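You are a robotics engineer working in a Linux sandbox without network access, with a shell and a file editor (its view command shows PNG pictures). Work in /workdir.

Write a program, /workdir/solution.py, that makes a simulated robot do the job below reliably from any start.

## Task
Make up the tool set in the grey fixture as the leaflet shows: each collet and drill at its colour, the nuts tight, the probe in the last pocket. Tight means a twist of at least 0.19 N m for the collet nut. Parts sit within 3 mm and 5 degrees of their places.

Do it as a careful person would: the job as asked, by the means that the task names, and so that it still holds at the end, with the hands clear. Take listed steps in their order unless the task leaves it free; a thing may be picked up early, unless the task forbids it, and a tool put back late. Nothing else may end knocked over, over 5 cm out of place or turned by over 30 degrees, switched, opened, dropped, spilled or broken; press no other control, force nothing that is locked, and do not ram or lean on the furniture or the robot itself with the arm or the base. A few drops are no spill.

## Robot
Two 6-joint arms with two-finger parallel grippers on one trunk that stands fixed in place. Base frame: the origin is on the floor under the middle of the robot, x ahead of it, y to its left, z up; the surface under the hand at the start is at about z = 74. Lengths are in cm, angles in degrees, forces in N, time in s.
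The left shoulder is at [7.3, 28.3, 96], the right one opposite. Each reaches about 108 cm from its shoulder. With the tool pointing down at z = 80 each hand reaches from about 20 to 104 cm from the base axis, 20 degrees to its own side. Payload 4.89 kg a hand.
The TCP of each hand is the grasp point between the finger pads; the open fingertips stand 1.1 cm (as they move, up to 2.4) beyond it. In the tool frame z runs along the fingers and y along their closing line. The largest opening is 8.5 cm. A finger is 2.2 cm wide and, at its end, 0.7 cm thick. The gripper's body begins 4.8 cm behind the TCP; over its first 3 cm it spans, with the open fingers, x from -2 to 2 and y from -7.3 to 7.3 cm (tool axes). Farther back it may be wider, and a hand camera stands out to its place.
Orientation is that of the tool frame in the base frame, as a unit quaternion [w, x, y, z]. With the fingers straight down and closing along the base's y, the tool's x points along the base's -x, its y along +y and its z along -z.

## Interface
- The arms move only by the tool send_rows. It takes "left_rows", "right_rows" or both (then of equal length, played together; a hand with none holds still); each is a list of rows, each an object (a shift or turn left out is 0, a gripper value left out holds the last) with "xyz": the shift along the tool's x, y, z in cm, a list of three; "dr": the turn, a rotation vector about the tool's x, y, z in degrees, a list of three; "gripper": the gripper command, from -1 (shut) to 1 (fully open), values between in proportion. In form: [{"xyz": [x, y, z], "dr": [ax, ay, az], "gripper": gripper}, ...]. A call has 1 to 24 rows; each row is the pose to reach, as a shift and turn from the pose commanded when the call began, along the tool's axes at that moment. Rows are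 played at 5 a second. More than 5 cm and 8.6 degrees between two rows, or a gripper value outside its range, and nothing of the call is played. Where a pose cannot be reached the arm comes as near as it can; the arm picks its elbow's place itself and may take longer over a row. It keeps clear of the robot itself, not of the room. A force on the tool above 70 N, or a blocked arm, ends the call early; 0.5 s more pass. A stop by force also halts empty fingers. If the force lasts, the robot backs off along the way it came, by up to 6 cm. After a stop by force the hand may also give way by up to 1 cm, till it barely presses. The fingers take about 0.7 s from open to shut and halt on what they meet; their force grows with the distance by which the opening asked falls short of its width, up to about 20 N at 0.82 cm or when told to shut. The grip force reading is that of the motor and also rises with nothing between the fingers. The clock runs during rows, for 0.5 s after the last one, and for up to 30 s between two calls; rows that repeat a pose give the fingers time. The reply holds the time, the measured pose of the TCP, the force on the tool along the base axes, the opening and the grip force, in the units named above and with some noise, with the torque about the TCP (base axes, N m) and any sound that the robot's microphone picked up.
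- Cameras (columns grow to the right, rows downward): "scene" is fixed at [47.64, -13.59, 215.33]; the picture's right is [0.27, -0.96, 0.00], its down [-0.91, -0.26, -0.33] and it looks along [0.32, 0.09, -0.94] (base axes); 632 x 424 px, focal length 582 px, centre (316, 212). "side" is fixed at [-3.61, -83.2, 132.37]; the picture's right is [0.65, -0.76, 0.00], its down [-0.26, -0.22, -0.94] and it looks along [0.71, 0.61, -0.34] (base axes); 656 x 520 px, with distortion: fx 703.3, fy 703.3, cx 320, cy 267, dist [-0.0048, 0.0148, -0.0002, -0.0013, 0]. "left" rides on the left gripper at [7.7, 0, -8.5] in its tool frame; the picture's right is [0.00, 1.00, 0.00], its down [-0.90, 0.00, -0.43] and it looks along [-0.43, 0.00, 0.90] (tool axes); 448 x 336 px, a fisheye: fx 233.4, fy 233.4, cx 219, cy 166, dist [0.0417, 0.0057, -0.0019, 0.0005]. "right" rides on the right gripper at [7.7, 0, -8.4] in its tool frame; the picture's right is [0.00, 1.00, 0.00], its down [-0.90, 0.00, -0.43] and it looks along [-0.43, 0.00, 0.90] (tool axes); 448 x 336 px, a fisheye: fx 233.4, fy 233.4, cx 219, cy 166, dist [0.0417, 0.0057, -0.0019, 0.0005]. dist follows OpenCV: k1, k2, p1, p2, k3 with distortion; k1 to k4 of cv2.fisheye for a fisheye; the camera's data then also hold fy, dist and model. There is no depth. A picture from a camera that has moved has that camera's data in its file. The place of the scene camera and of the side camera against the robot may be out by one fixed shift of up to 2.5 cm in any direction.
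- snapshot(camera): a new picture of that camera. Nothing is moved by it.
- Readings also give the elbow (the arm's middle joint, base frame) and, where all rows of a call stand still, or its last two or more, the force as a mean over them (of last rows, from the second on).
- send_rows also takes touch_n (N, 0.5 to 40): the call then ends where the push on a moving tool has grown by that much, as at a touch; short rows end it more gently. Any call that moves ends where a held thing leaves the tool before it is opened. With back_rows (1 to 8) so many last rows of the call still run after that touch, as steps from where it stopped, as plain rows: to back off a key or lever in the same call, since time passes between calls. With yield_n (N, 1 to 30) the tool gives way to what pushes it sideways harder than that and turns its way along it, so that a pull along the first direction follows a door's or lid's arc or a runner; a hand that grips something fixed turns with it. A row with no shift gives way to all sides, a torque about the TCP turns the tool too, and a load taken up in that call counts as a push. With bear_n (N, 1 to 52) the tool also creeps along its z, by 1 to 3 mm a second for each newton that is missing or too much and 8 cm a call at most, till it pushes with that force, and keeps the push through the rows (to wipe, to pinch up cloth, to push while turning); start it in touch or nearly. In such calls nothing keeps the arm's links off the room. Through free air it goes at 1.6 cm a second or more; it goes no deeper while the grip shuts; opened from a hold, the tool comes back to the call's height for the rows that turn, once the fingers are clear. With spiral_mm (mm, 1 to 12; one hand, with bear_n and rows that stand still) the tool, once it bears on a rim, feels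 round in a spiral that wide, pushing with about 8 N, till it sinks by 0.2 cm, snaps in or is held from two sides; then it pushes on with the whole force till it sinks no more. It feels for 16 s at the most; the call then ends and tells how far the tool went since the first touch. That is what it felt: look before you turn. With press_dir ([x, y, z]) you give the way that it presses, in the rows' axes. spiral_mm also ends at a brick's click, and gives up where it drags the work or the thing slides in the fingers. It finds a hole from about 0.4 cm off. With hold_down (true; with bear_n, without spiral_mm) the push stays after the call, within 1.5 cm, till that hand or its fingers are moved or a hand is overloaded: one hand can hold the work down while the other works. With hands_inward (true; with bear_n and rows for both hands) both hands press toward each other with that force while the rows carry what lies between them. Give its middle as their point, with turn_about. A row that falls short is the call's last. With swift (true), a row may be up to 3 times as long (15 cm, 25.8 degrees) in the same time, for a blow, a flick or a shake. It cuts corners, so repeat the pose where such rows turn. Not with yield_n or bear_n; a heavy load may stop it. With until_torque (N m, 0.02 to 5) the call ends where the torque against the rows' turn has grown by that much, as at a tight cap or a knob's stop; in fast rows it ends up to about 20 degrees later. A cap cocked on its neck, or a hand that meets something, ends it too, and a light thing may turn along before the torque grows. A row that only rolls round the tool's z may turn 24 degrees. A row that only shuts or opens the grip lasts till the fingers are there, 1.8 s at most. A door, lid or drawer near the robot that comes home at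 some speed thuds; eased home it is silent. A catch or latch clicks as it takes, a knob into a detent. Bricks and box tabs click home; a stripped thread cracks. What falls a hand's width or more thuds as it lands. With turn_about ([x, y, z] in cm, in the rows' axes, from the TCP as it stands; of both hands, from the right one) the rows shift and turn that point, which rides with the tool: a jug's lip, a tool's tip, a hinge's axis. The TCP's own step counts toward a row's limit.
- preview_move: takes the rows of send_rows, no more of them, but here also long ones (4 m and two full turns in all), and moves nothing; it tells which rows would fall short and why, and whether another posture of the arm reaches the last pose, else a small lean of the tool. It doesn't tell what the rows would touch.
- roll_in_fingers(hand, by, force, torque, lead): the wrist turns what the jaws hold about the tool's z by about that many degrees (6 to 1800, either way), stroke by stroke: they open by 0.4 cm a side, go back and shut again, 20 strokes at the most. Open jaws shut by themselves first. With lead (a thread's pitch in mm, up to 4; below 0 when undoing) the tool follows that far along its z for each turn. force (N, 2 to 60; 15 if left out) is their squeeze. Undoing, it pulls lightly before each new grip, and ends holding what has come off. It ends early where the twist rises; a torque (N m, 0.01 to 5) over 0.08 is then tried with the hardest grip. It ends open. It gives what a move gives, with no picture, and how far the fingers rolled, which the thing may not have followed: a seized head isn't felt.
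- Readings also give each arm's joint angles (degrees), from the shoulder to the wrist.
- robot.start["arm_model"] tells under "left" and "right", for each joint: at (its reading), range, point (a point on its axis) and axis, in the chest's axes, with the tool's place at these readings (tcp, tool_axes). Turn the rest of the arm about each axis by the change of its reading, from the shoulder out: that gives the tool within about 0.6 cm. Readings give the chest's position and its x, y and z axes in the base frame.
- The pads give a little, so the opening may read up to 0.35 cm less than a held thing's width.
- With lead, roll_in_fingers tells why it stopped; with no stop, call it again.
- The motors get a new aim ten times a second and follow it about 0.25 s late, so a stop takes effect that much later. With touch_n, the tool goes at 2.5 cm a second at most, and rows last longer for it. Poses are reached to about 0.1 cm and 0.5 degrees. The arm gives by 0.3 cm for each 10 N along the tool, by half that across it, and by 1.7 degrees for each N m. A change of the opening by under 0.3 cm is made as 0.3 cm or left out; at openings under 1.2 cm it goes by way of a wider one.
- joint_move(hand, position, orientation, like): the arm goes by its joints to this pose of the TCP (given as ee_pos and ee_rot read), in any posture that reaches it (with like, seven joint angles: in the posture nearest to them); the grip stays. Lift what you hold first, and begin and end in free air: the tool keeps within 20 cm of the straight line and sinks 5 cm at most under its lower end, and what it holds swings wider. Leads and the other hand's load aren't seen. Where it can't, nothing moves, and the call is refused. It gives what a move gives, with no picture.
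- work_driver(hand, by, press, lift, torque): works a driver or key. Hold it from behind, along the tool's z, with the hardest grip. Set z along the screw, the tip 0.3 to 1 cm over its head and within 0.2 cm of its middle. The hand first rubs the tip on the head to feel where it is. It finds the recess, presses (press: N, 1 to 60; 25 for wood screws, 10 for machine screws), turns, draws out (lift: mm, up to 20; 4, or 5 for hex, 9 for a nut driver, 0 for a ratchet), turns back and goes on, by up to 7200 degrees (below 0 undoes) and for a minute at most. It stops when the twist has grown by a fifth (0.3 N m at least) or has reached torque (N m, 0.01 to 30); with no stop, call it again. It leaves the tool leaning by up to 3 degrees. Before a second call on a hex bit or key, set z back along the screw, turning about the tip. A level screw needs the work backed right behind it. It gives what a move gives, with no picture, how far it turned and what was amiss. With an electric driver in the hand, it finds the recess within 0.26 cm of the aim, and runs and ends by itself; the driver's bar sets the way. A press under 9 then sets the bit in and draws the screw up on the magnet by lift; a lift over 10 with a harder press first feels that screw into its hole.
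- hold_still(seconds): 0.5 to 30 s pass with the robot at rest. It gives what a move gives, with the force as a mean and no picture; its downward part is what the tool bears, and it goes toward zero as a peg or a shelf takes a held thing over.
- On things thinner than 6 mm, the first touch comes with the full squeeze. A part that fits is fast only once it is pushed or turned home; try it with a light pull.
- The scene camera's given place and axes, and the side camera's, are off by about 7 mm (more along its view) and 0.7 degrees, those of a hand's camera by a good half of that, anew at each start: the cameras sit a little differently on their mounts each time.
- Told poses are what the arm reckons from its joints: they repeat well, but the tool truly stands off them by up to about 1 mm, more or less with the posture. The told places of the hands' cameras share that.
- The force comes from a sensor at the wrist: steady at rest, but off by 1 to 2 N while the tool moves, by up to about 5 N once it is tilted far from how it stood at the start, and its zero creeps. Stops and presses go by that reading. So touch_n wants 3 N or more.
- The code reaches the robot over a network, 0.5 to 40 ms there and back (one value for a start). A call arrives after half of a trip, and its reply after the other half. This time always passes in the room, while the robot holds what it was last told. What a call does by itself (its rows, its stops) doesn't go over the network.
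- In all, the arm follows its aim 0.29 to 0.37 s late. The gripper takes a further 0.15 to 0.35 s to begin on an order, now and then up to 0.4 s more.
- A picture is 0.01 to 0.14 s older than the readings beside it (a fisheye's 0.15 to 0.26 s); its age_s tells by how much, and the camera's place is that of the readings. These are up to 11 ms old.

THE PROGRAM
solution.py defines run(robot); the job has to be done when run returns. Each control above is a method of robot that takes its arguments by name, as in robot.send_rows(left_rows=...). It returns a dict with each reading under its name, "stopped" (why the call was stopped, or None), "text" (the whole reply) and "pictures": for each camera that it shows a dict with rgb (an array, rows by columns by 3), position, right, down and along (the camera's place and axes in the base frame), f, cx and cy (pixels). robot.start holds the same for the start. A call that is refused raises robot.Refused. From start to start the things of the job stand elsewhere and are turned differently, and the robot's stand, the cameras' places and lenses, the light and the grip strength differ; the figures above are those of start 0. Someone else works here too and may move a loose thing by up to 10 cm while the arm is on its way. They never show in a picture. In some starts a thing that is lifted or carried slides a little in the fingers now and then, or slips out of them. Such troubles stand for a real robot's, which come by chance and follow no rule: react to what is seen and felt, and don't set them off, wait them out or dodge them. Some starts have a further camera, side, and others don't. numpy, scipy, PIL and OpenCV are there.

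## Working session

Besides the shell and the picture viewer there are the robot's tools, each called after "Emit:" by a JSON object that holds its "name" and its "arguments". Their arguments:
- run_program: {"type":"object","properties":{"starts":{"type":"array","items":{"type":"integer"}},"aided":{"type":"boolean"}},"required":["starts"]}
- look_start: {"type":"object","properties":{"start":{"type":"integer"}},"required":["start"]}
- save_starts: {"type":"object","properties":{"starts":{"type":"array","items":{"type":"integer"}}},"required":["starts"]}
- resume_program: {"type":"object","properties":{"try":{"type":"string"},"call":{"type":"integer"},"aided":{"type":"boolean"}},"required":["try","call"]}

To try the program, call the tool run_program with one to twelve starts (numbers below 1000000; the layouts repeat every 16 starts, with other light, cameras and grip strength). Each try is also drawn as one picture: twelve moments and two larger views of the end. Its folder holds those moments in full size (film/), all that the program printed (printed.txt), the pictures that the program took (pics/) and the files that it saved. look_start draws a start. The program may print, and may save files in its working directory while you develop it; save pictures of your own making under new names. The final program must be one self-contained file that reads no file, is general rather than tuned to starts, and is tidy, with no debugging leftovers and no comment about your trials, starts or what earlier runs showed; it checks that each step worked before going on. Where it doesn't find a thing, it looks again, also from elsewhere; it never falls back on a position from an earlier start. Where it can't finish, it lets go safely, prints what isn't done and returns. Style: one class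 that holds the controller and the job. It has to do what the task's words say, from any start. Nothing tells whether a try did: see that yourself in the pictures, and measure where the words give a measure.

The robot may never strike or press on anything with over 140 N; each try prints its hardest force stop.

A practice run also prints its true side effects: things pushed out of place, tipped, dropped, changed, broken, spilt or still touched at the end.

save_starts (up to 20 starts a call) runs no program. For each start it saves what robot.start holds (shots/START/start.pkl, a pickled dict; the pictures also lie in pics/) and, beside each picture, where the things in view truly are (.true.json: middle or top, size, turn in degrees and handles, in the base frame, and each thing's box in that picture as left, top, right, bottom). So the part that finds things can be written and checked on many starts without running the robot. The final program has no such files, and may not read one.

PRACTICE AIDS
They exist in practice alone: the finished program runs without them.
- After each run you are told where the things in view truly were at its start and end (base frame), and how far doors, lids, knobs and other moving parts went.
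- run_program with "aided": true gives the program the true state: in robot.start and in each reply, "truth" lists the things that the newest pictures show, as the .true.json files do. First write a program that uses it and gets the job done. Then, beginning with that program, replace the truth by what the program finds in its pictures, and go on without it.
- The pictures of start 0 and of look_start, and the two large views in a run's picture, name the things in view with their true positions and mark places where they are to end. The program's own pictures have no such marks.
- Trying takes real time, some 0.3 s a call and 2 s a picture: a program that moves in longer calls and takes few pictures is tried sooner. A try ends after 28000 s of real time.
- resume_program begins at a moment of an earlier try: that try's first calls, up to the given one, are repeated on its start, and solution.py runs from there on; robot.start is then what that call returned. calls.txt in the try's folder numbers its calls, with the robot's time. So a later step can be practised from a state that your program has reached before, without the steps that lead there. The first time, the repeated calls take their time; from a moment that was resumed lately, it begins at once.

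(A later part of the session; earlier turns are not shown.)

Emit:
{"name": "run_program", "arguments": {"starts": [48,34,36,53,39,42]}}

```text
start 48: the program ran to its end; ended at 2290 s after 868 calls; force stops 0; side effects: none; picture: runs/022_start48/film.png
truly, at the start (base frame, cm): collet holder middle [106.5, 30.6, 76.2], turned 78.0 degrees; red-topped collet middle [77.4, 5.5, 76.2], turned -90.0 degrees; red-banded drill middle [77.5, -13.3, 79.0], turned -92.0 degrees; collet holder middle [94.4, 23.9, 76.3], turned -75.0 degrees; blue-topped collet middle [81.7, 19.1, 75.7], turned -152.0 degrees; blue-banded drill middle [77.0, -23.3, 79.2], turned -92.0 degrees; collet holder middle [87.5, 41.2, 76.2], turned -91.0 degrees; green-topped collet middle [72.5, -1.9, 75.1], turned -97.0 degrees; green-banded drill middle [77.7, -8.3, 79.5], turned -92.0 degrees; collet holder middle [88.2, -27.1, 76.2], turned -1.0 degrees; yellow-topped collet middle [83.4, 4.8, 75.7], turned 6.0 degrees; yellow-banded drill middle [77.3, -18.3, 79.7], turned -92.0 degrees; setting probe middle [103.5, -37.5, 76.1], turned 57.0 degrees; collet nut middle [68.1, 13.6, 75.1], turned 124.0 degrees; collet nut middle [68.0, 3.1, 75.1], turned -85.0 degrees; collet nut middle [70.0, -9.2, 75.1], turned -86.0 degrees
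truly, at the end (base frame, cm): collet holder middle [90.0, -3.1, 81.0], turned -92.0 degrees; red-topped collet middle [90.0, 12.9, 86.5], turned -82.0 degrees; red-banded drill middle [90.0, 12.9, 88.0], turned -55.0 degrees; collet holder middle [90.0, 12.9, 81.0], turned -92.0 degrees; blue-topped collet middle [90.0, 4.9, 86.5], turned -165.0 degrees; blue-banded drill middle [90.0, 4.9, 88.2], turned -79.0 degrees; collet holder middle [90.0, 4.9, 81.0], turned -92.0 degrees; green-topped collet middle [90.0, -3.0, 86.5], turned 28.0 degrees; green-banded drill middle [90.0, -3.0, 88.5], turned -84.0 degrees; collet holder middle [90.0, -10.9, 81.0], turned -92.0 degrees; yellow-topped collet middle [90.0, -11.0, 86.5], turned -15.0 degrees; yellow-banded drill middle [90.0, -11.0, 88.7], turned -86.0 degrees; setting probe middle [90.0, -19.0, 84.1], turned -91.0 degrees; collet nut middle [90.0, 12.9, 87.3], turned 124.0 degrees; collet nut middle [90.0, 4.9, 87.3], turned -70.0 degrees; collet nut middle [90.0, -3.1, 87.3], turned -125.0 degrees

start 34: the program ran to its end; ended at 3872 s after 1825 calls; force stops 0; side effects: none; picture: runs/022_start34/film.png
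truly, at the start (base frame, cm): collet holder middle [83.3, 35.0, 76.2], turned 154.0 degrees; red-topped collet middle [82.8, -0.8, 75.7], turned 139.0 degrees; red-banded drill middle [79.7, -20.8, 79.0], turned -100.0 degrees; collet holder middle [63.4, 22.5, 76.2], turned -117.0 degrees; blue-topped collet middle [79.1, 17.5, 75.7], turned 76.0 degrees; blue-banded drill middle [77.9, -30.6, 79.2], turned -100.0 degrees; collet holder middle [90.4, 17.1, 76.2], turned 162.0 degrees; green-topped collet middle [79.0, -8.7, 75.7], turned 107.0 degrees; green-banded drill middle [80.6, -15.9, 79.5], turned -100.0 degrees; collet holder middle [78.2, -52.0, 76.2], turned 44.0 degrees; yellow-topped collet middle [84.3, 4.6, 75.7], turned 152.0 degrees; yellow-banded drill middle [78.8, -25.7, 79.7], turned -100.0 degrees; setting probe middle [96.5, -41.2, 76.1], turned -93.0 degrees; collet nut middle [68.2, 3.5, 75.1], turned 6.0 degrees; collet nut middle [66.9, -4.6, 75.1], turned -46.0 degrees; collet nut middle [70.1, -14.3, 75.1], turned -71.0 degrees
truly, at the end (base frame, cm): collet holder middle [90.0, 8.1, 81.0], turned -92.0 degrees; red-topped collet middle [90.0, 8.1, 86.5], turned 145.0 degrees; red-banded drill middle [90.0, 8.1, 88.0], turned -105.0 degrees; collet holder middle [90.0, 0.0, 81.0], turned -92.0 degrees; blue-topped collet middle [90.0, -0.1, 86.5], turned 55.0 degrees; blue-banded drill middle [90.0, -0.1, 88.2], turned -65.0 degrees; collet holder middle [90.0, -15.9, 81.0], turned 88.0 degrees; green-topped collet middle [90.0, -8.0, 86.5], turned 111.0 degrees; green-banded drill middle [90.0, -8.0, 88.5], turned -86.0 degrees; collet holder middle [90.0, -8.0, 81.0], turned -92.0 degrees; yellow-topped collet middle [90.0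, -15.9, 86.5], turned 165.0 degrees; yellow-banded drill middle [90.1, -16.0, 88.7], turned -106.0 degrees; setting probe middle [90.0, -24.0, 84.1], turned -92.0 degrees; collet nut middle [90.0, 8.1, 87.3], turned 13.0 degrees; collet nut middle [90.0, 0.0, 87.3], turned -28.0 degrees; collet nut middle [90.0, -8.0, 87.3], turned -84.0 degrees

start 36: the program ran to its end; ended at 2638 s after 1121 calls; force stops 0; side effects: none; picture: runs/022_start36/film.png
truly, at the start (base frame, cm): collet holder middle [101.3, 21.0, 76.2], turned 83.0 degrees; red-topped collet middle [81.3, 10.5, 76.2], turned -84.0 degrees; red-banded drill middle [82.3, -10.7, 79.0], turned -89.0 degrees; collet holder middle [85.0, 39.1, 80.6], turned -179.0 degrees; blue-topped collet middle [79.2, 29.3, 75.7], turned -129.0 degrees; blue-banded drill middle [82.4, -20.7, 79.2], turned -89.0 degrees; collet holder middle [87.3, 51.2, 76.2], turned 72.0 degrees; green-topped collet middle [84.8, 0.6, 75.7], turned 177.0 degrees; green-banded drill middle [82.2, -5.7, 79.5], turned -89.0 degrees; collet holder middle [82.8, -42.2, 76.2], turned 0.0 degrees; yellow-topped collet middle [80.8, 15.4, 76.2], turned -84.0 degrees; yellow-banded drill middle [82.3, -15.7, 79.7], turned -89.0 degrees; setting probe middle [95.3, -24.2, 76.2], turned 86.0 degrees; collet nut middle [72.7, 19.7, 75.1], turned -68.0 degrees; collet nut middle [73.1, 8.5, 75.1], turned -139.0 degrees; collet nut middle [69.5, -1.6, 75.1], turned -17.0 degrees
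truly, at the end (base frame, cm): collet holder middle [95.0, 1.9, 81.0], turned -92.0 degrees; red-topped collet middle [94.9, 17.9, 86.5], turned -59.0 degrees; red-banded drill middle [94.9, 17.9, 88.0], turned -97.0 degrees; collet holder middle [95.0, 17.9, 81.0], turned 88.0 degrees; blue-topped collet middle [95.0, 10.1, 86.5], turned -147.0 degrees; blue-banded drill middle [95.0, 10.1, 88.2], turned -112.0 degrees; collet holder middle [95.0, 10.0, 81.0], turned -92.0 degrees; green-topped collet middle [95.0, 1.9, 86.5], turned -155.0 degrees; green-banded drill middle [95.0, 1.9, 88.5], turned -83.0 degrees; collet holder middle [95.0, -6.0, 81.0], turned -92.0 degrees; yellow-topped collet middle [95.0, -6.0, 86.5], turned -101.0 degrees; yellow-banded drill middle [95.1, -6.0, 88.7], turned -83.0 degrees; setting probe middle [95.0, -14.0, 84.1], turned -89.0 degrees; collet nut middle [95.0, 17.9, 87.3], turned -69.0 degrees; collet nut middle [95.0, 10.0, 87.3], turned -123.0 degrees; collet nut middle [95.0, -6.0, 87.3], turned -26.0 degrees

start 53: the program ran to its end; ended at 2351 s after 941 calls; force stops 0; side effects: none; picture: runs/022_start53/film.png
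truly, at the start (base frame, cm): collet holder middle [64.8, 28.9, 76.2], turned -73.0 degrees; red-topped collet middle [82.0, 13.0, 75.7], turned 36.0 degrees; red-banded drill middle [78.1, -9.1, 79.0], turned -91.0 degrees; collet holder middle [84.8, 42.6, 76.2], turned -20.0 degrees; blue-topped collet middle [83.8, 27.6, 75.7], turned -83.0 degrees; blue-banded drill middle [77.8, -19.1, 79.2], turned -91.0 degrees; collet holder middle [68.7, 44.6, 76.2], turned 148.0 degrees; green-topped collet middle [77.2, 1.5, 75.1], turned -7.0 degrees; green-banded drill middle [78.2, -4.1, 79.5], turned -91.0 degrees; collet holder middle [75.7, -44.8, 76.2], turned -177.0 degrees; yellow-topped collet middle [71.7, 22.8, 75.7], turned -3.0 degrees; yellow-banded drill middle [78.0, -14.1, 79.7], turned -91.0 degrees; setting probe middle [103.7, -32.7, 76.1], turned 52.0 degrees; collet nut middle [70.1, 12.3, 75.1], turned -112.0 degrees; collet nut middle [66.4, 4.5, 75.1], turned -39.0 degrees; collet nut middle [66.7, -3.0, 75.1], turned -70.0 degrees
truly, at the end (base frame, cm): collet holder middle [90.0, 2.0, 81.0], turned -92.0 degrees; red-topped collet middle [90.0, 17.9, 86.5], turned 40.0 degrees; red-banded drill middle [90.0, 17.9, 88.0], turned -109.0 degrees; collet holder middle [90.0, -6.0, 81.0], turned -92.0 degrees; blue-topped collet middle [90.0, 9.9, 86.5], turned 178.0 degrees; blue-banded drill middle [90.0, 9.9, 88.2], turned -77.0 degrees; collet holder middle [90.0, 18.0, 81.0], turned -92.0 degrees; green-topped collet middle [90.0, 1.9, 86.5], turned 75.0 degrees; green-banded drill middle [89.9, 1.9, 88.5], turned -83.0 degrees; collet holder middle [90.0, 9.9, 81.0], turned -92.0 degrees; yellow-topped collet middle [90.0, -6.0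, 86.5], turned -21.0 degrees; yellow-banded drill middle [90.0, -6.0, 88.7], turned -82.0 degrees; setting probe middle [90.0, -14.0, 84.1], turned -91.0 degrees; collet nut middle [90.0, 18.0, 87.3], turned -108.0 degrees; collet nut middle [90.0, 9.9, 87.3], turned -26.0 degrees; collet nut middle [90.0, 2.0, 87.3], turned -32.0 degrees

start 39: the program ran to its end; ended at 3689 s after 1448 calls; force stops 0; side effects: none; picture: runs/022_start39/film.png
truly, at the start (base frame, cm): collet holder middle [91.5, 17.7, 76.2], turned -19.0 degrees; red-topped collet middle [84.2, 7.1, 75.7], turned 120.0 degrees; red-banded drill middle [78.5, -18.8, 79.0], turned -90.0 degrees; collet holder middle [71.3, 18.4, 76.2], turned -26.0 degrees; blue-topped collet middle [81.4, 13.2, 75.7], turned 13.0 degrees; blue-banded drill middle [78.5, -28.8, 79.2], turned -90.0 degrees; collet holder middle [94.9, 32.0, 76.2], turned -58.0 degrees; green-topped collet middle [83.5, -5.3, 75.7], turned -70.0 degrees; green-banded drill middle [78.5, -13.8, 79.5], turned -90.0 degrees; collet holder middle [100.4, -37.9, 76.1], turned 137.0 degrees; yellow-topped collet middle [72.7, 9.0, 75.7], turned 152.0 degrees; yellow-banded drill middle [78.5, -23.9, 79.7], turned -90.0 degrees; setting probe middle [90.9, -32.0, 76.2], turned 89.0 degrees; collet nut middle [66.5, 9.1, 75.1], turned -62.0 degrees; collet nut middle [69.1, -4.7, 75.1], turned -46.0 degrees; collet nut middle [68.8, -12.8, 75.1], turned -90.0 degrees
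truly, at the end (base frame, cm): collet holder middle [90.0, -8.1, 81.0], turned -92.0 degrees; red-topped collet middle [90.0, 8.1, 86.5], turned 96.0 degrees; red-banded drill middle [90.0, 8.0, 88.0], turned -61.0 degrees; collet holder middle [90.0, 8.1, 81.0], turned -92.0 degrees; blue-topped collet middle [90.0, 0.0, 86.5], turned 15.0 degrees; blue-banded drill middle [90.0, 0.0, 88.2], turned -70.0 degrees; collet holder middle [90.0, -16.0, 81.0], turned -92.0 degrees; green-topped collet middle [90.0, -8.1, 86.5], turned -82.0 degrees; green-banded drill middle [90.0, -8.1, 88.5], turned -82.0 degrees; collet holder middle [90.0, 0.0, 81.0], turned -92.0 degrees; yellow-topped collet middle [90.0, -16.0, 86.5], turned 126.0 degrees; yellow-banded drill middle [90.0, -16.0, 88.7], turned -91.0 degrees; setting probe middle [90.1, -24.0, 84.1], turned 90.0 degrees; collet nut middle [90.0, 8.1, 87.3], turned -57.0 degrees; collet nut middle [90.0, 0.0, 87.3], turned -26.0 degrees; collet nut middle [90.0, -8.1, 87.3], turned -69.0 degrees

start 42: the program ran to its end; ended at 2506 s after 972 calls; force stops 0; side effects: none; picture: runs/022_start42/film.png
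truly, at the start (base frame, cm): collet holder middle [62.4, 20.6, 76.2], turned -176.0 degrees; red-topped collet middle [84.4, 4.4, 75.7], turned 37.0 degrees; red-banded drill middle [79.7, -12.5, 79.0], turned -102.0 degrees; collet holder middle [89.0, 21.6, 76.2], turned 23.0 degrees; blue-topped collet middle [73.9, 12.2, 75.7], turned 20.0 degrees; blue-banded drill middle [77.6, -22.3, 79.2], turned -102.0 degrees; collet holder middle [87.4, 37.4, 76.2], turned 156.0 degrees; green-topped collet middle [77.5, 2.0, 76.2], turned -90.0 degrees; green-banded drill middle [80.8, -7.7, 79.5], turned -102.0 degrees; collet holder middle [79.9, -44.5, 76.2], turned 157.0 degrees; yellow-topped collet middle [82.5, 9.1, 75.7], turned -173.0 degrees; yellow-banded drill middle [78.7, -17.4, 79.7], turned -102.0 degrees; setting probe middle [101.6, -37.0, 76.1], turned 61.0 degrees; collet nut middle [65.8, 9.4, 75.1], turned -92.0 degrees; collet nut middle [69.5, 2.2, 75.1], turned 47.0 degrees; collet nut middle [67.7, -8.7, 75.1], turned 170.0 degrees
truly, at the end (base frame, cm): collet holder middle [90.0, 13.0, 81.0], turned -92.0 degrees; red-topped collet middle [90.0, 12.9, 86.5], turned 20.0 degrees; red-banded drill middle [90.0, 13.0, 88.0], turned -110.0 degrees; collet holder middle [90.0, -2.9, 81.0], turned -92.0 degrees; blue-topped collet middle [90.0, 5.0, 86.5], turned 15.0 degrees; blue-banded drill middle [90.0, 5.0, 88.2], turned -89.0 degrees; collet holder middle [90.0, 5.1, 81.0], turned -92.0 degrees; green-topped collet middle [90.0, -2.9, 86.5], turned -89.0 degrees; green-banded drill middle [90.0, -2.9, 88.5], turned -105.0 degrees; collet holder middle [90.0, -11.0, 81.0], turned 88.0 degrees; yellow-topped collet middle [90.0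, -11.1, 86.5], turned -179.0 degrees; yellow-banded drill middle [90.0, -11.1, 88.7], turned -95.0 degrees; setting probe middle [90.0, -19.0, 84.1], turned -90.0 degrees; collet nut middle [90.0, 5.1, 87.3], turned -79.0 degrees; collet nut middle [90.0, 13.0, 87.3], turned 54.0 degrees; collet nut middle [90.0, -2.9, 87.3], turned 147.0 degrees
```

```bash
cd /workdir/runs; for d in 022_*; do echo == $d; grep "STRESS DROP\|Mishap\|END\|NOTE\|GAVE\|Trace\|Error\|held thing\|Not done\|load True" $d/out.txt | cut -c1-170 | uniq -c; grep twists $d/out.txt | sed 's/.*\(.\{18\}\)$/\1/' | tr '\n' ' '; echo; done
```

```text
== 022_start34
      1     #192 load True holder[91.82 -7.3  90.39]t31 w4.55
      1     #239 stopped in row 5 (left hand): the held thing left the tool
      1     #239 NOTE heard: thud
      1 Mishap: the holder slipped out.
      1   #396 stopped in row 4 (right hand): the held thing left the too
      1 Mishap: the blue collet didn't come up.
      1     #615 load True green drill[90.   -7.94 92.89]t2 w0.97
      1 Mishap: the nut doesn't come tight.
      1 END calls 1825 sim 3872.2 real 2457 cpu 450 mem 438
twists [0.04 0.38] .15 0.16 0.15 0.17 twists [0.04 0.35]  0.21  0.18  0.32] 
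== 022_start36
      1     #237 load True holder[ 82.79 -43.02  78.46]t73 w4.61
      1     #868 stopped in row 4 (right hand): the held thing left the too
      1 Mishap: the probe slipped out.
      1     #957 stopped in row 5 (right hand): the held thing left the too
      1 Mishap: the probe slipped out.
      1     #1028 stopped in row 7 (right hand): the held thing left the too
      1     #1028 NOTE heard: thud
      1 Mishap: the probe slipped out.
      1 END calls 1121 sim 2638.1 real 1366 cpu 319 mem 408
  twists [0.44]   twists [0.33] 1  0.1  0.22 0.41]  0.05  0.07  0.42] 
== 022_start39
      1 Mishap: the probe isn't where it was.
      7 Mishap: no grip on the probe.
      1 Mishap: the holder isn't where it was.
      1 Mishap: the probe isn't where it was.
      1 END calls 1448 sim 3689.5 real 2520 cpu 771 mem 494
ists [-0.    0.71] twists [0.23 0.39]   twists [0.34]   twists [0.68] 
== 022_start42
      1   #157 stopped in row 4 (right hand): the held thing left the too
      1 Mishap: the holder didn't come up.
      1     #361 stopped in row 5 (right hand): the held thing left the too
      1 Mishap: the green collet slipped out.
      1 END calls 972 sim 2506.1 real 1408 cpu 356 mem 445
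twists [0.05 0.35] twists [0.29 0.34] s [0.14 0.28 0.47]   twists [0.47] 
== 022_start48
      1 END calls 868 sim 2290.2 real 1391 cpu 377 mem 422
  twists [0.32]   twists [0.33] 04 0.14 0.15 0.37]  0.06  0.19  0.67] 
== 022_start53
      1 Mishap: the holder isn't where it was.
      1 END calls 941 sim 2351.1 real 1227 cpu 265 mem 439
   0.02 0.25 0.32] -0.01  0.22  0.31] twists [0.04 0.31]  0.06  0.15  0.33] 
```

View /workdir/runs/022_start34/film.png

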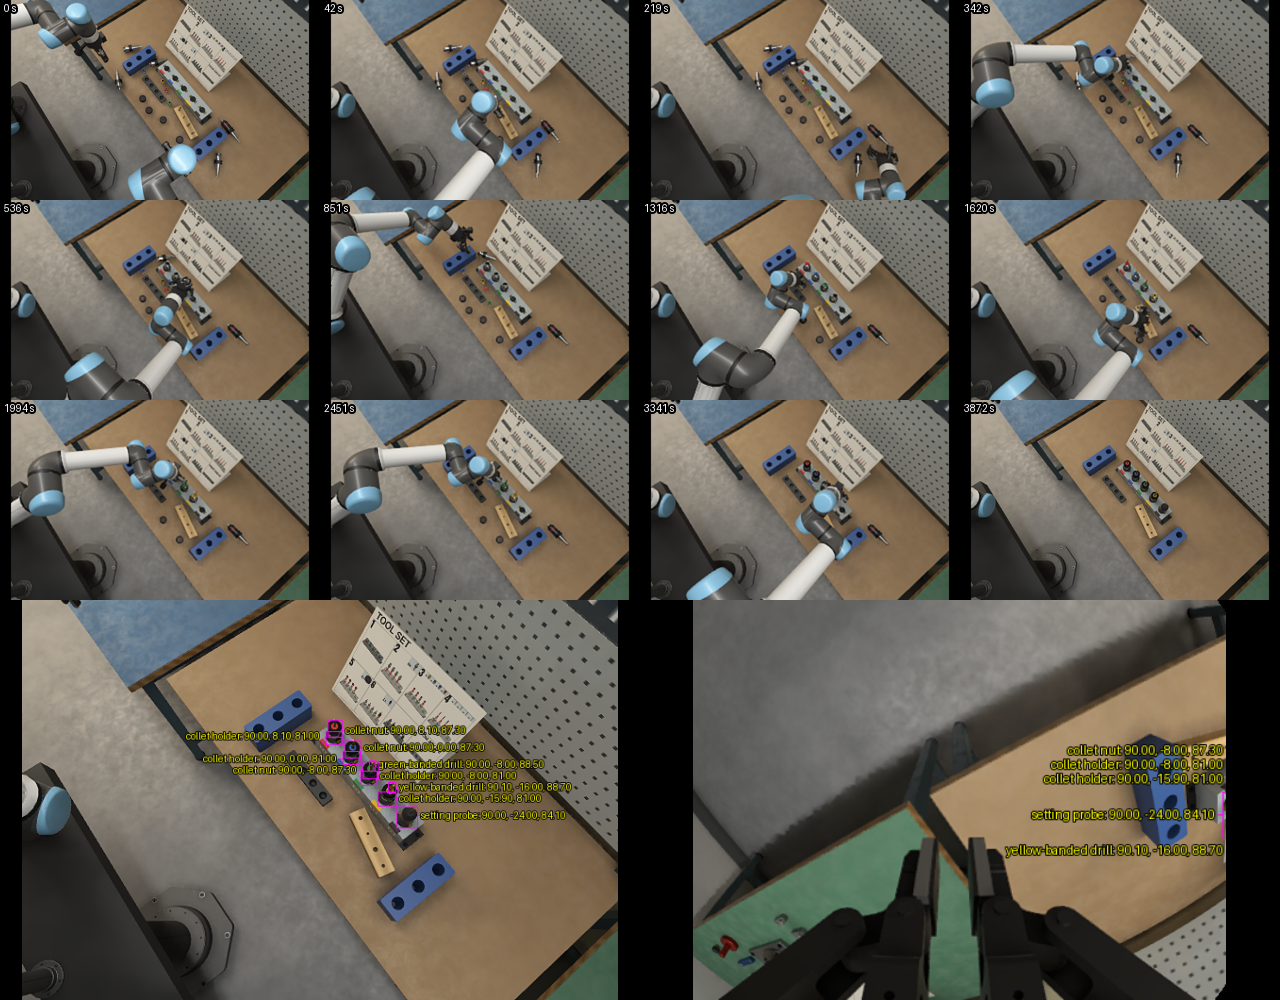

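```bash
cd /workdir/runs; n=$(grep -n "doesn't come tight" 022_start34/out.txt | head -1 | cut -d: -f1); grep -n "tighten\|twists" 022_start34/out.txt | cut -c1-700; sed -n "$((n-6)),$((n+30))p" 022_start34/out.txt | cut -c1-200 | grep -v "^    [a-z ]*\[.*b0" | uniq -c -f3 | head -40; echo; sed -n '1,75p' 022_start39/out.txt | cut -c1-190 | grep -v "^    \(nut\|red\|blue\|green\|yellow\|tray\|drill\)"
```

```text
249:  #676 t1726 tighten nut[89.95  8.12 87.62]t0
256:  twists [0.04 0.38]
267:  #744 t1913 tighten nut[90.05 -0.08 87.62]t0
351:    #1353 TROUBLE in tighten: the nut doesn't come tight
363:  #1409 t2988 tighten nut[90.05 -0.08 87.29]t0
370:  twists [0.03 0.01 0.16 0.15 0.17 0.14 0.18 0.16 0.13 0.12 0.18 0.15 0.14 0.21 0.17 0.17 0.14 0.14 0.13 0.16 0.13 0.19 0.13 0.12 0.17 0.3  0.22 0.1  0.16 0.19 0.15 0.15 0.13 0.14 0.16 0.15 0.16 0.15 0.17
383:  #1453 t3120 tighten nut[90.   -7.89 87.62]t0
390:  twists [0.04 0.35]
401:  #1561 t3351 tighten nut[ 90.07 -16.06  87.62]t0
433:  twists [ 0.06  0.05  0.1   0.05  0.   -0.02  0.05  0.02  0.04  0.01  0.03  0.26  0.18  0.25  0.18  0.22  0.29  0.21  0.18  0.24  0.13  0.29  0.15  0.21  0.18  0.32]
      6     #1313 stopped in row 4 (left hand): the torque grew by the amoun
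      1     #1353 TROUBLE in tighten: the nut doesn't come tight
      1 Mishap: the nut doesn't come tight.
      1 #1353 t2882 let_go 
      1 #1355 t2885 review blue nut
      1   #1359 stopped in row 11 (left hand): the force on the tool chang
      1   #1360 feel True above -0.03 nut[90.05 -0.08 87.29]t0 F-0.8,-0.4
      1 #1360 t2900 survey 
      1     take_stock #1397 cpu390 [] missing []
      1     rummage #1409 cpu392 [[89.4  -0.25 74.  ]] missing []
      1 #1409 t2988 fill blue nut
      1   #1409 t2988 tighten nut[90.05 -0.08 87.29]t0
      1     #1413 stopped in row 15 (right hand): the force on the tool chan
      1     #1414 feel True above -0.02 nut[90.05 -0.08 87.3 ]t0 F0.7,4.3
      1     -> stroke_for stroke(left 15 z[ 0.41  0.11 -0.91] cam-0.4)
      1     #1421 stopped in row 15 (left hand): the torque grew by the amou
      1     #1430 stopped in row 16 (left hand): the force on the tool chang
      1     #1431 feel True above -0.02 nut[90.05 -0.08 87.3 ]t0 F-0.4,-0.9
      1   twists [0.03 0.01 0.16 0.15 0.17 0.14 0.18 0.16 0.13 0.12 0.18 0.15 0.14 0.21 0.17 0.17 0.14 0.14 0.13 0.16 0.13 0.19 0.13 0.12 0.17 0.3  0.22 0.1  0.16 0.19 0.15 0.15 0.13 0.14 0.16 0.15 0.16 0.15 
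      1  0.16 0.13 0.17 0.16 0.12 0.18 0.17 0.18 0.17 0.16 0.15 0.15 0.14 0.11 0.19 0.13 0.17 0.15 0.15 0.19 0.12 0.14 0.08 0.14 0.19 0.19 0.09 0.19 0.16 0.12 0.12 0.18 0.15 0.14 0.12 0.1  0.15 0.15 0.14
      1  0.14 0.14 0.19 0.32]
      1 #1431 t3048 fill green nut
      1   #1440 refind nut[ 70.03 -14.33  75.12]t0 b0.91 n2
      1   #1440 t3088 pick plan(right nut[ 70.03 -14.33  75.12]t0 z[ 0.53  0.22 -0.82] cam-0.6 w4.15 o6.4 s2.77) [_,_]
      1     #1443 refind nut[ 70.11 -14.31  75.12]t0 b0.61 n1
      1     #1443 refind nut[ 70.03 -14.33  75.12]t0 b0.82 n3
      1   #1447 t3106 lower right nut[90.   -7.89 87.62]t0 9.50
      1     #1449 load False nut[89.91 -7.77 97.2 ]t0 w4.21
      1     #1451 stopped in row 24 (right hand): the force on the tool chan
      1     -> release nut[90.04 -7.99 87.8 ]t0

START 0.0
#0 t0 survey 
    take_stock #45 cpu35 [] missing []
    rack[ 81.06 -40.03  81.5 ]t0 b0.76
    rack[81.01 23.9  81.5 ]t0 b0.70
    holder[100.45 -37.95  76.09]t87 b0.81
    holder[94.97 32.   76.06]t90 b0.79
    probe[ 90.87 -32.02  76.13]t94 b0.62
    holder[91.43 17.67 76.18]t91 b0.65
    holder[71.33 18.37 76.16]t89 b0.58
#45 t100 drag left holder[71.33 18.37 76.24]t89
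  #52 refind holder[71.16 18.28 76.25]t90 b0.59 n2
  #52 t149 pick plan(left holder[71.16 18.28 76.25]t90 z[ 0.18  0.38 -0.91] cam0.0 w2.0 o4.2 s2.91) slide[-3.63  1.69]-54.0 [_,_]
    #56 refind holder[71.17 18.37 76.25]t90 b0.58 n1
    #56 refind holder[71.17 18.35 76.25]t90 b0.59 n3
  #61 stopped in row 3 (left hand): the force on the tool change
  -> release holder[67.56 20.09 76.2 ]t90
  #69 refind holder[67.62 19.88 76.12]t90 b0.63 n2
#69 t204 drag left holder[91.43 17.67 76.3 ]t91
  #76 refind holder[91.36 17.64 76.3 ]t91 b0.59 n2
  #76 t247 pick plan(left holder[91.36 17.64 76.3 ]t91 z[-0.01 -0.29 -0.96] cam-0.1 w4.6 o7.4 s3.84) slide[4.44 0.51]24.0 [_,_]
    #79 refind holder[91.34 17.8  76.3 ]t91 b0.52 n1
    #79 refind holder[91.34 17.72 76.3 ]t91 b0.56 n3
  #84 stopped in row 4 (left hand): the force on the tool change
  -> release holder[95.84 18.53 76.31]t91
  #91 refind holder[95.78 18.   76.19]t90 b0.75 n2
#91 t290 drag right probe[ 90.87 -32.02  76.27]t94
  #97 refind probe[ 90.82 -31.99  76.26]t94 b0.51 n2
  #97 t319 pick plan(right probe[ 90.82 -31.99  76.26]t94 z[ 0.11 -0.26 -0.96] cam0.0 w2.35 o5.8 s-1.74) slide[2.06 0.88]24.0 [_,_]
    #101 refind probe[ 90.8  -32.09  76.26]t94 b0.55 n1
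    #101 refind probe[ 90.81 -32.04  76.25]t94 b0.52 n3
  #106 stopped in row 3 (right hand): the force on the tool chang
  -> release probe[ 92.05 -29.94  76.61]t94
  #113 refind probe[ 92.49 -30.14  76.57]t95 b0.11 n2
  #113 TROUBLE in inspect: the probe isn't where it was
Mishap: the probe isn't where it was.
#113 t363 let_go 
#113 t363 survey 
    take_stock #156 cpu213 [] missing []
    holder[95.89 18.04 76.14]t90 b0.77
    holder[67.74 19.92 76.08]t90 b0.72
    probe[ 93.66 -32.04  76.24]t95 b0.59
    rummage #168 cpu213 [[ 92.05 -29.94  74.  ]] missing []
#168 TROUBLE in make_handy: no grip on the probe
Mishap: no grip on the probe.
#168 t479 let_go 
#168 t479 survey 
    take_stock #211 cpu252 [] missing []
    rummage #223 cpu253 [[ 92.05 -29.94  74.  ]] missing []
#223 TROUBLE in make_handy: no grip on the probe
Mishap: no grip on the probe.
#223 t604 let_go 
#223 t604 survey 
    take_stock #266 cpu291 [] missing []
    rummage #278 cpu292 [[ 92.05 -29.94  74.  ]] missing []
#278 TROUBLE in make_handy: no grip on the probe
Mishap: no grip on the probe.
#278 t728 let_go 
#278 t728 survey 
    take_stock #321 cpu331 [] missing []
```

```bash
cd /workdir/dev; sed -n 267,274p ../runs/022_start34/out.txt | cut -c1-150;  sed -n 401,408p ../runs/022_start34/out.txt | cut -c1-150; cat rd.py; python3 rd.py 022_start34 1306 1321 left; python3 rd.py 022_start34 1419 1426 left; python3 rd.py 022_start34 690 712 left
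```

```text
  #744 t1913 tighten nut[90.05 -0.08 87.62]t0
    #747 stopped in row 15 (left hand): the force on the tool chang
    #748 feel True above 0.44 nut[90.05 -0.08 87.76]t0 F-1.2,-0.6
    -> stroke_for stroke(left 15 z[ 0.41  0.11 -0.91] cam-0.4)
    #795 stopped in row 6 (left hand): the torque grew by the amoun
    #802 stopped in row 4 (left hand): the torque grew by the amoun
    #809 stopped in row 4 (left hand): the torque grew by the amoun
    #816 stopped in row 4 (left hand): the torque grew by the amoun
  #1561 t3351 tighten nut[ 90.07 -16.06  87.62]t0
    #1564 stopped in row 16 (right hand): the force on the tool chan
    #1565 feel True above 0.43 nut[ 90.07 -16.06  87.75]t0 F0.4,4.7
    -> stroke_for stroke(right 17 z[-0.15  0.55 -0.82] cam-0.6)
    #1574 stopped in row 9 (right hand): the torque grew by the amou
    #1581 stopped in row 10 (right hand): the torque grew by the amo
    #1588 stopped in row 12 (right hand): the torque grew by the amo
    #1595 stopped in row 9 (right hand): the torque grew by the amou
import sys,pickle,glob,numpy as np
np.set_printoptions(precision=2,suppress=True,linewidth=200)
L=pickle.load(open(glob.glob(f'/workdir/runs/{sys.argv[1]}*/log.pkl')[0],'rb'))
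a,b,h=int(sys.argv[2]),int(sys.argv[3]),sys.argv[4]
for l in L:
    if a<=l['n']<=b:
        r=l['read']; print(l['n'],l['name'][:4],l['args'],np.array(r[h+'_ee_pos']),'F',np.array(r[h+'_wrist_force']),'T',np.array(r[h+'_torque']),'w',r[h+'_grip_width'],r[h+'_grasp_force'],(r.get('stopped') or '')[:20], r.get('sound',''), (r['text'] if len(sys.argv)>5 else ''))
1306 send {'until_torque': 0.2} [89.39 -0.09 88.91] F [-1.8 -1.2  0.9] T [-0.03 -0.16 -0.04] w 4.21 20.5 stopped in row 4 (le  
1307 send {} [89.48  0.24 88.87] F [-3.9 -1.5 -1.3] T [-0.05 -0.31  0.21] w 4.21 20.7   
1308 hold {'seconds': 0.6} [89.48  0.24 88.87] F [-3.5 -1.7 -1.3] T [-0.07 -0.28  0.15] w 4.21 21.2   
1309 send {} [89.49  0.24 88.89] F [-2.   0.  -1.2] T [-0.05 -0.32  0.05] w 5.36 0.1   
1310 hold {'seconds': 0.6} [89.49  0.24 88.88] F [-2.   0.  -1.4] T [-0.05 -0.33  0.06] w 5.36 0.0   
1311 send {} [89.48 -0.24 88.95] F [-1.4  0.1  0.3] T [-0.03 -0.17 -0.02] w 5.36 0.0   
1312 send {} [89.45 -0.23 88.97] F [-0.4 -0.8  0. ] T [ 0.03 -0.12  0.  ] w 4.21 20.8   
1313 send {'until_torque': 0.2} [89.36 -0.06 88.89] F [-1.  -1.7  0.4] T [-0.02 -0.25 -0.04] w 4.16 20.4 stopped in row 4 (le  
1314 send {} [89.45  0.24 88.86] F [-1.3  0.8 -0.9] T [-0.09 -0.27  0.22] w 4.21 20.9   
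1315 hold {'seconds': 0.6} [89.45  0.24 88.86] F [-1.8 -0.2 -0.8] T [-0.09 -0.26  0.19] w 4.21 20.8   
1316 send {} [89.45  0.24 88.86] F [-1.8  0.2 -0.9] T [-0.06 -0.29  0.05] w 5.36 0.1   
1317 hold {'seconds': 0.6} [89.45  0.24 88.86] F [-1.8  0.3 -1. ] T [-0.09 -0.29  0.04] w 5.36 0.1   
1318 send {} [89.37 -0.23 88.94] F [-1.1  0.4  0.1] T [-0.05 -0.14 -0.01] w 5.36 0.1   
1319 send {} [89.37 -0.23 88.96] F [-1.   0.1  0.4] T [-0.03 -0.12 -0.02] w 4.21 20.8   
1320 send {'until_torque': 0.2} [89.39 -0.09 88.85] F [-3.3 -1.   0.4] T [-0.01 -0.17  0.  ] w 4.16 20.4 stopped in row 4 (le  
1321 send {} [89.5   0.22 88.84] F [-3.1 -2.7 -1.1] T [-0.05 -0.36  0.24] w 4.21 20.6   
1419 send {'touch_n': 6} [89.38 -0.26 88.97] F [-1.3  0.2  0.8] T [-0.04 -0.14 -0.01] w 5.31 0.1   
1420 send {} [89.38 -0.23 88.96] F [-1.2  0.3  0.5] T [-0.04 -0.14 -0.01] w 4.21 20.7   
1421 send {'until_torque': 0.2} [89.94  0.65 88.87] F [-2.2 -0.1 -1. ] T [-0.06 -0.17  0.02] w 4.16 19.4 stopped in row 15 (l  
1422 send {} [90.01  0.59 88.89] F [-4.3 -0.3  1. ] T [-0.12 -0.1   0.36] w 4.16 19.8   
1423 hold {'seconds': 0.6} [90.    0.59 88.89] F [-4.3  0.   0.9] T [-0.16 -0.09  0.34] w 4.16 19.9   
1424 send {} [90.07  0.66 88.86] F [-1.1  0.3 -1.1] T [-0.11 -0.16  0.04] w 5.31 0.0   
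1425 hold {'seconds': 0.6} [90.06  0.66 88.86] F [-1.2  0.5 -0.9] T [-0.12 -0.17  0.04] w 5.31 0.1   
1426 send {} [90.06  0.66 88.86] F [-1.2  0.4 -1. ] T [-0.12 -0.16  0.04] w 5.31 0.0   
690 send {} [89.98  8.67 89.16] F [-0.7  0.4 -1.2] T [-0.1  -0.1   0.01] w 5.36 0.0   
691 send {} [89.64  7.71 89.26] F [0.  0.2 0.8] T [-0.06  0.01 -0.01] w 5.36 0.0   
692 send {} [89.68  7.65 89.3 ] F [ 1.  -0.6  0.9] T [-0.06  0.05 -0.04] w 4.21 20.5   
693 send {'until_torque': 0.2} [90.03  8.58 89.22] F [ 2.8 -1.2  2.3] T [-0.14 -0.17  0.07] w 4.21 20.3   
694 send {} [90.04  8.58 89.22] F [-0.4  0.3 -0.9] T [-0.09 -0.06 -0.02] w 5.36 0.0   
695 send {} [89.6   7.64 89.21] F [0.2 0.2 0.7] T [-0.05  0.02  0.  ] w 5.36 0.0   
696 send {} [89.64  7.6  89.25] F [ 0.8 -0.3  0.8] T [-0.06  0.04  0.01] w 4.12 21.0   
697 send {'until_torque': 0.2} [90.03  8.59 89.18] F [0.8 0.3 1.7] T [-0.04 -0.07  0.07] w 4.12 20.7   
698 send {} [90.04  8.6  89.07] F [-0.5  0.5 -1.2] T [-0.13 -0.07 -0.01] w 5.41 0.1   
699 send {} [89.64  7.64 89.17] F [0.7 0.2 0.4] T [-0.05  0.08  0.02] w 5.41 0.0   
700 send {} [89.65  7.6  89.16] F [ 1.  -0.3  0.6] T [-0.03  0.08  0.01] w 4.21 21.1   
701 send {'until_torque': 0.2} [90.06  8.57 89.08] F [1.2 0.7 1.5] T [-0.13 -0.04  0.05] w 4.21 21.0   
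702 send {} [90.06  8.57 88.96] F [-0.5  0.6 -1.2] T [-0.15 -0.06 -0.01] w 5.36 0.1   
703 send {} [89.62  7.63 89.03] F [0.6 0.1 0.7] T [-0.06  0.08  0.01] w 5.36 0.0   
704 send {} [89.67  7.62 89.08] F [ 0.9 -0.1  0.8] T [-0.04  0.07  0.  ] w 4.21 20.3   
705 send {'until_torque': 0.2} [90.06  8.58 89.03] F [1.7 1.4 1.8] T [-0.16 -0.12  0.06] w 4.16 20.1   
706 send {} [90.07  8.58 89.03] F [-1.   0.7 -1.5] T [-0.18 -0.14  0.02] w 5.31 0.0   
707 send {} [89.6   7.66 89.01] F [0.6 0.  0.7] T [-0.04  0.08  0.03] w 5.31 0.1   
708 send {} [89.63  7.63 89.02] F [ 1.9 -0.9  0.9] T [0.   0.14 0.05] w 4.12 20.2   
709 send {'until_torque': 0.2} [90.05  8.57 88.95] F [1.5 1.4 1.6] T [-0.13 -0.07  0.05] w 4.12 21.1   
710 hold {'seconds': 0.6} [90.05  8.57 88.95] F [1.6 1.  1.4] T [-0.11 -0.06  0.04] w 4.12 21.0   
711 send {} [90.05  8.6  88.84] F [-0.4  0.7 -1.1] T [-0.14 -0.05 -0.02] w 5.41 0.1   
712 hold {'seconds': 0.6} [90.05  8.6  88.85] F [-0.6  0.8 -1.2] T [-0.17 -0.09 -0.01] w 5.41 0.0   
```

```bash
cd /workdir/dev; grep -n "probe" ../runs/022_start39/out.txt | tail -22 | cut -c1-170; python3 pic.py 022_start39 95 97 101 111 113 158
```

```text
363:    #1352 TROUBLE in inspect: the probe isn't where it was
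364:Mishap: the probe isn't where it was.
366:#1352 t3477 review last probe
367:  #1357 feel False above 0.80 probe[ 89.99 -24.04  84.9 ]t0 F-1.6,-1.3
370:    probe[ 97.43 -34.61  76.19]t93 b0.69
372:#1406 t3581 fill last probe
373:  #1406 t3581 stage right probe[ 97.43 -34.61  76.19]t93 probe[ 89.99 -24.04  84.9 ]t0 8.40
374:    #1411 refind probe[ 97.49 -34.56  76.16]t93 b0.69 n2
375:    #1411 t3590 pick plan(right probe[ 97.49 -34.56  76.16]t93 z[ 0.2  -0.05 -0.98] cam-0.2 w4.0 o6.2 s2.00) [_,_]
376:      #1414 refind probe[ 97.56 -34.59  76.16]t93 b0.66 n1
377:      #1414 refind probe[ 97.51 -34.57  76.17]t93 b0.67 n3
378:    #1421 load False probe[ 83.99 -53.02  79.21]t90 w3.92
380:    -> release probe[ 84.   -52.98  76.49]t90
381:  #1429 refind probe[ 83.74 -52.85  76.23]t92 b0.73 n2
382:  #1429 t3637 pick plan(right probe[ 83.74 -52.85  76.23]t92 z[ 0.73  0.04 -0.68] cam0.7 w4.0 o6.2 s2.63) [_,_]
383:    #1432 refind probe[ 83.71 -52.84  76.23]t92 b0.81 n1
384:    #1432 refind probe[ 83.74 -52.85  76.23]t92 b0.76 n3
385:  #1436 t3653 lower right probe[ 89.99 -24.04  84.9 ]t0 8.40
386:    #1439 load False probe[ 90.06 -23.98  93.03]t0 w3.92
387:    -> release probe[ 89.87 -24.09  84.98]t0
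388:  -> lower probe[ 89.87 -24.09  84.98]t0
390:  #1447 feel True above 0.02 probe[ 89.99 -24.04  84.12]t0 F-0.9,-0.1
```

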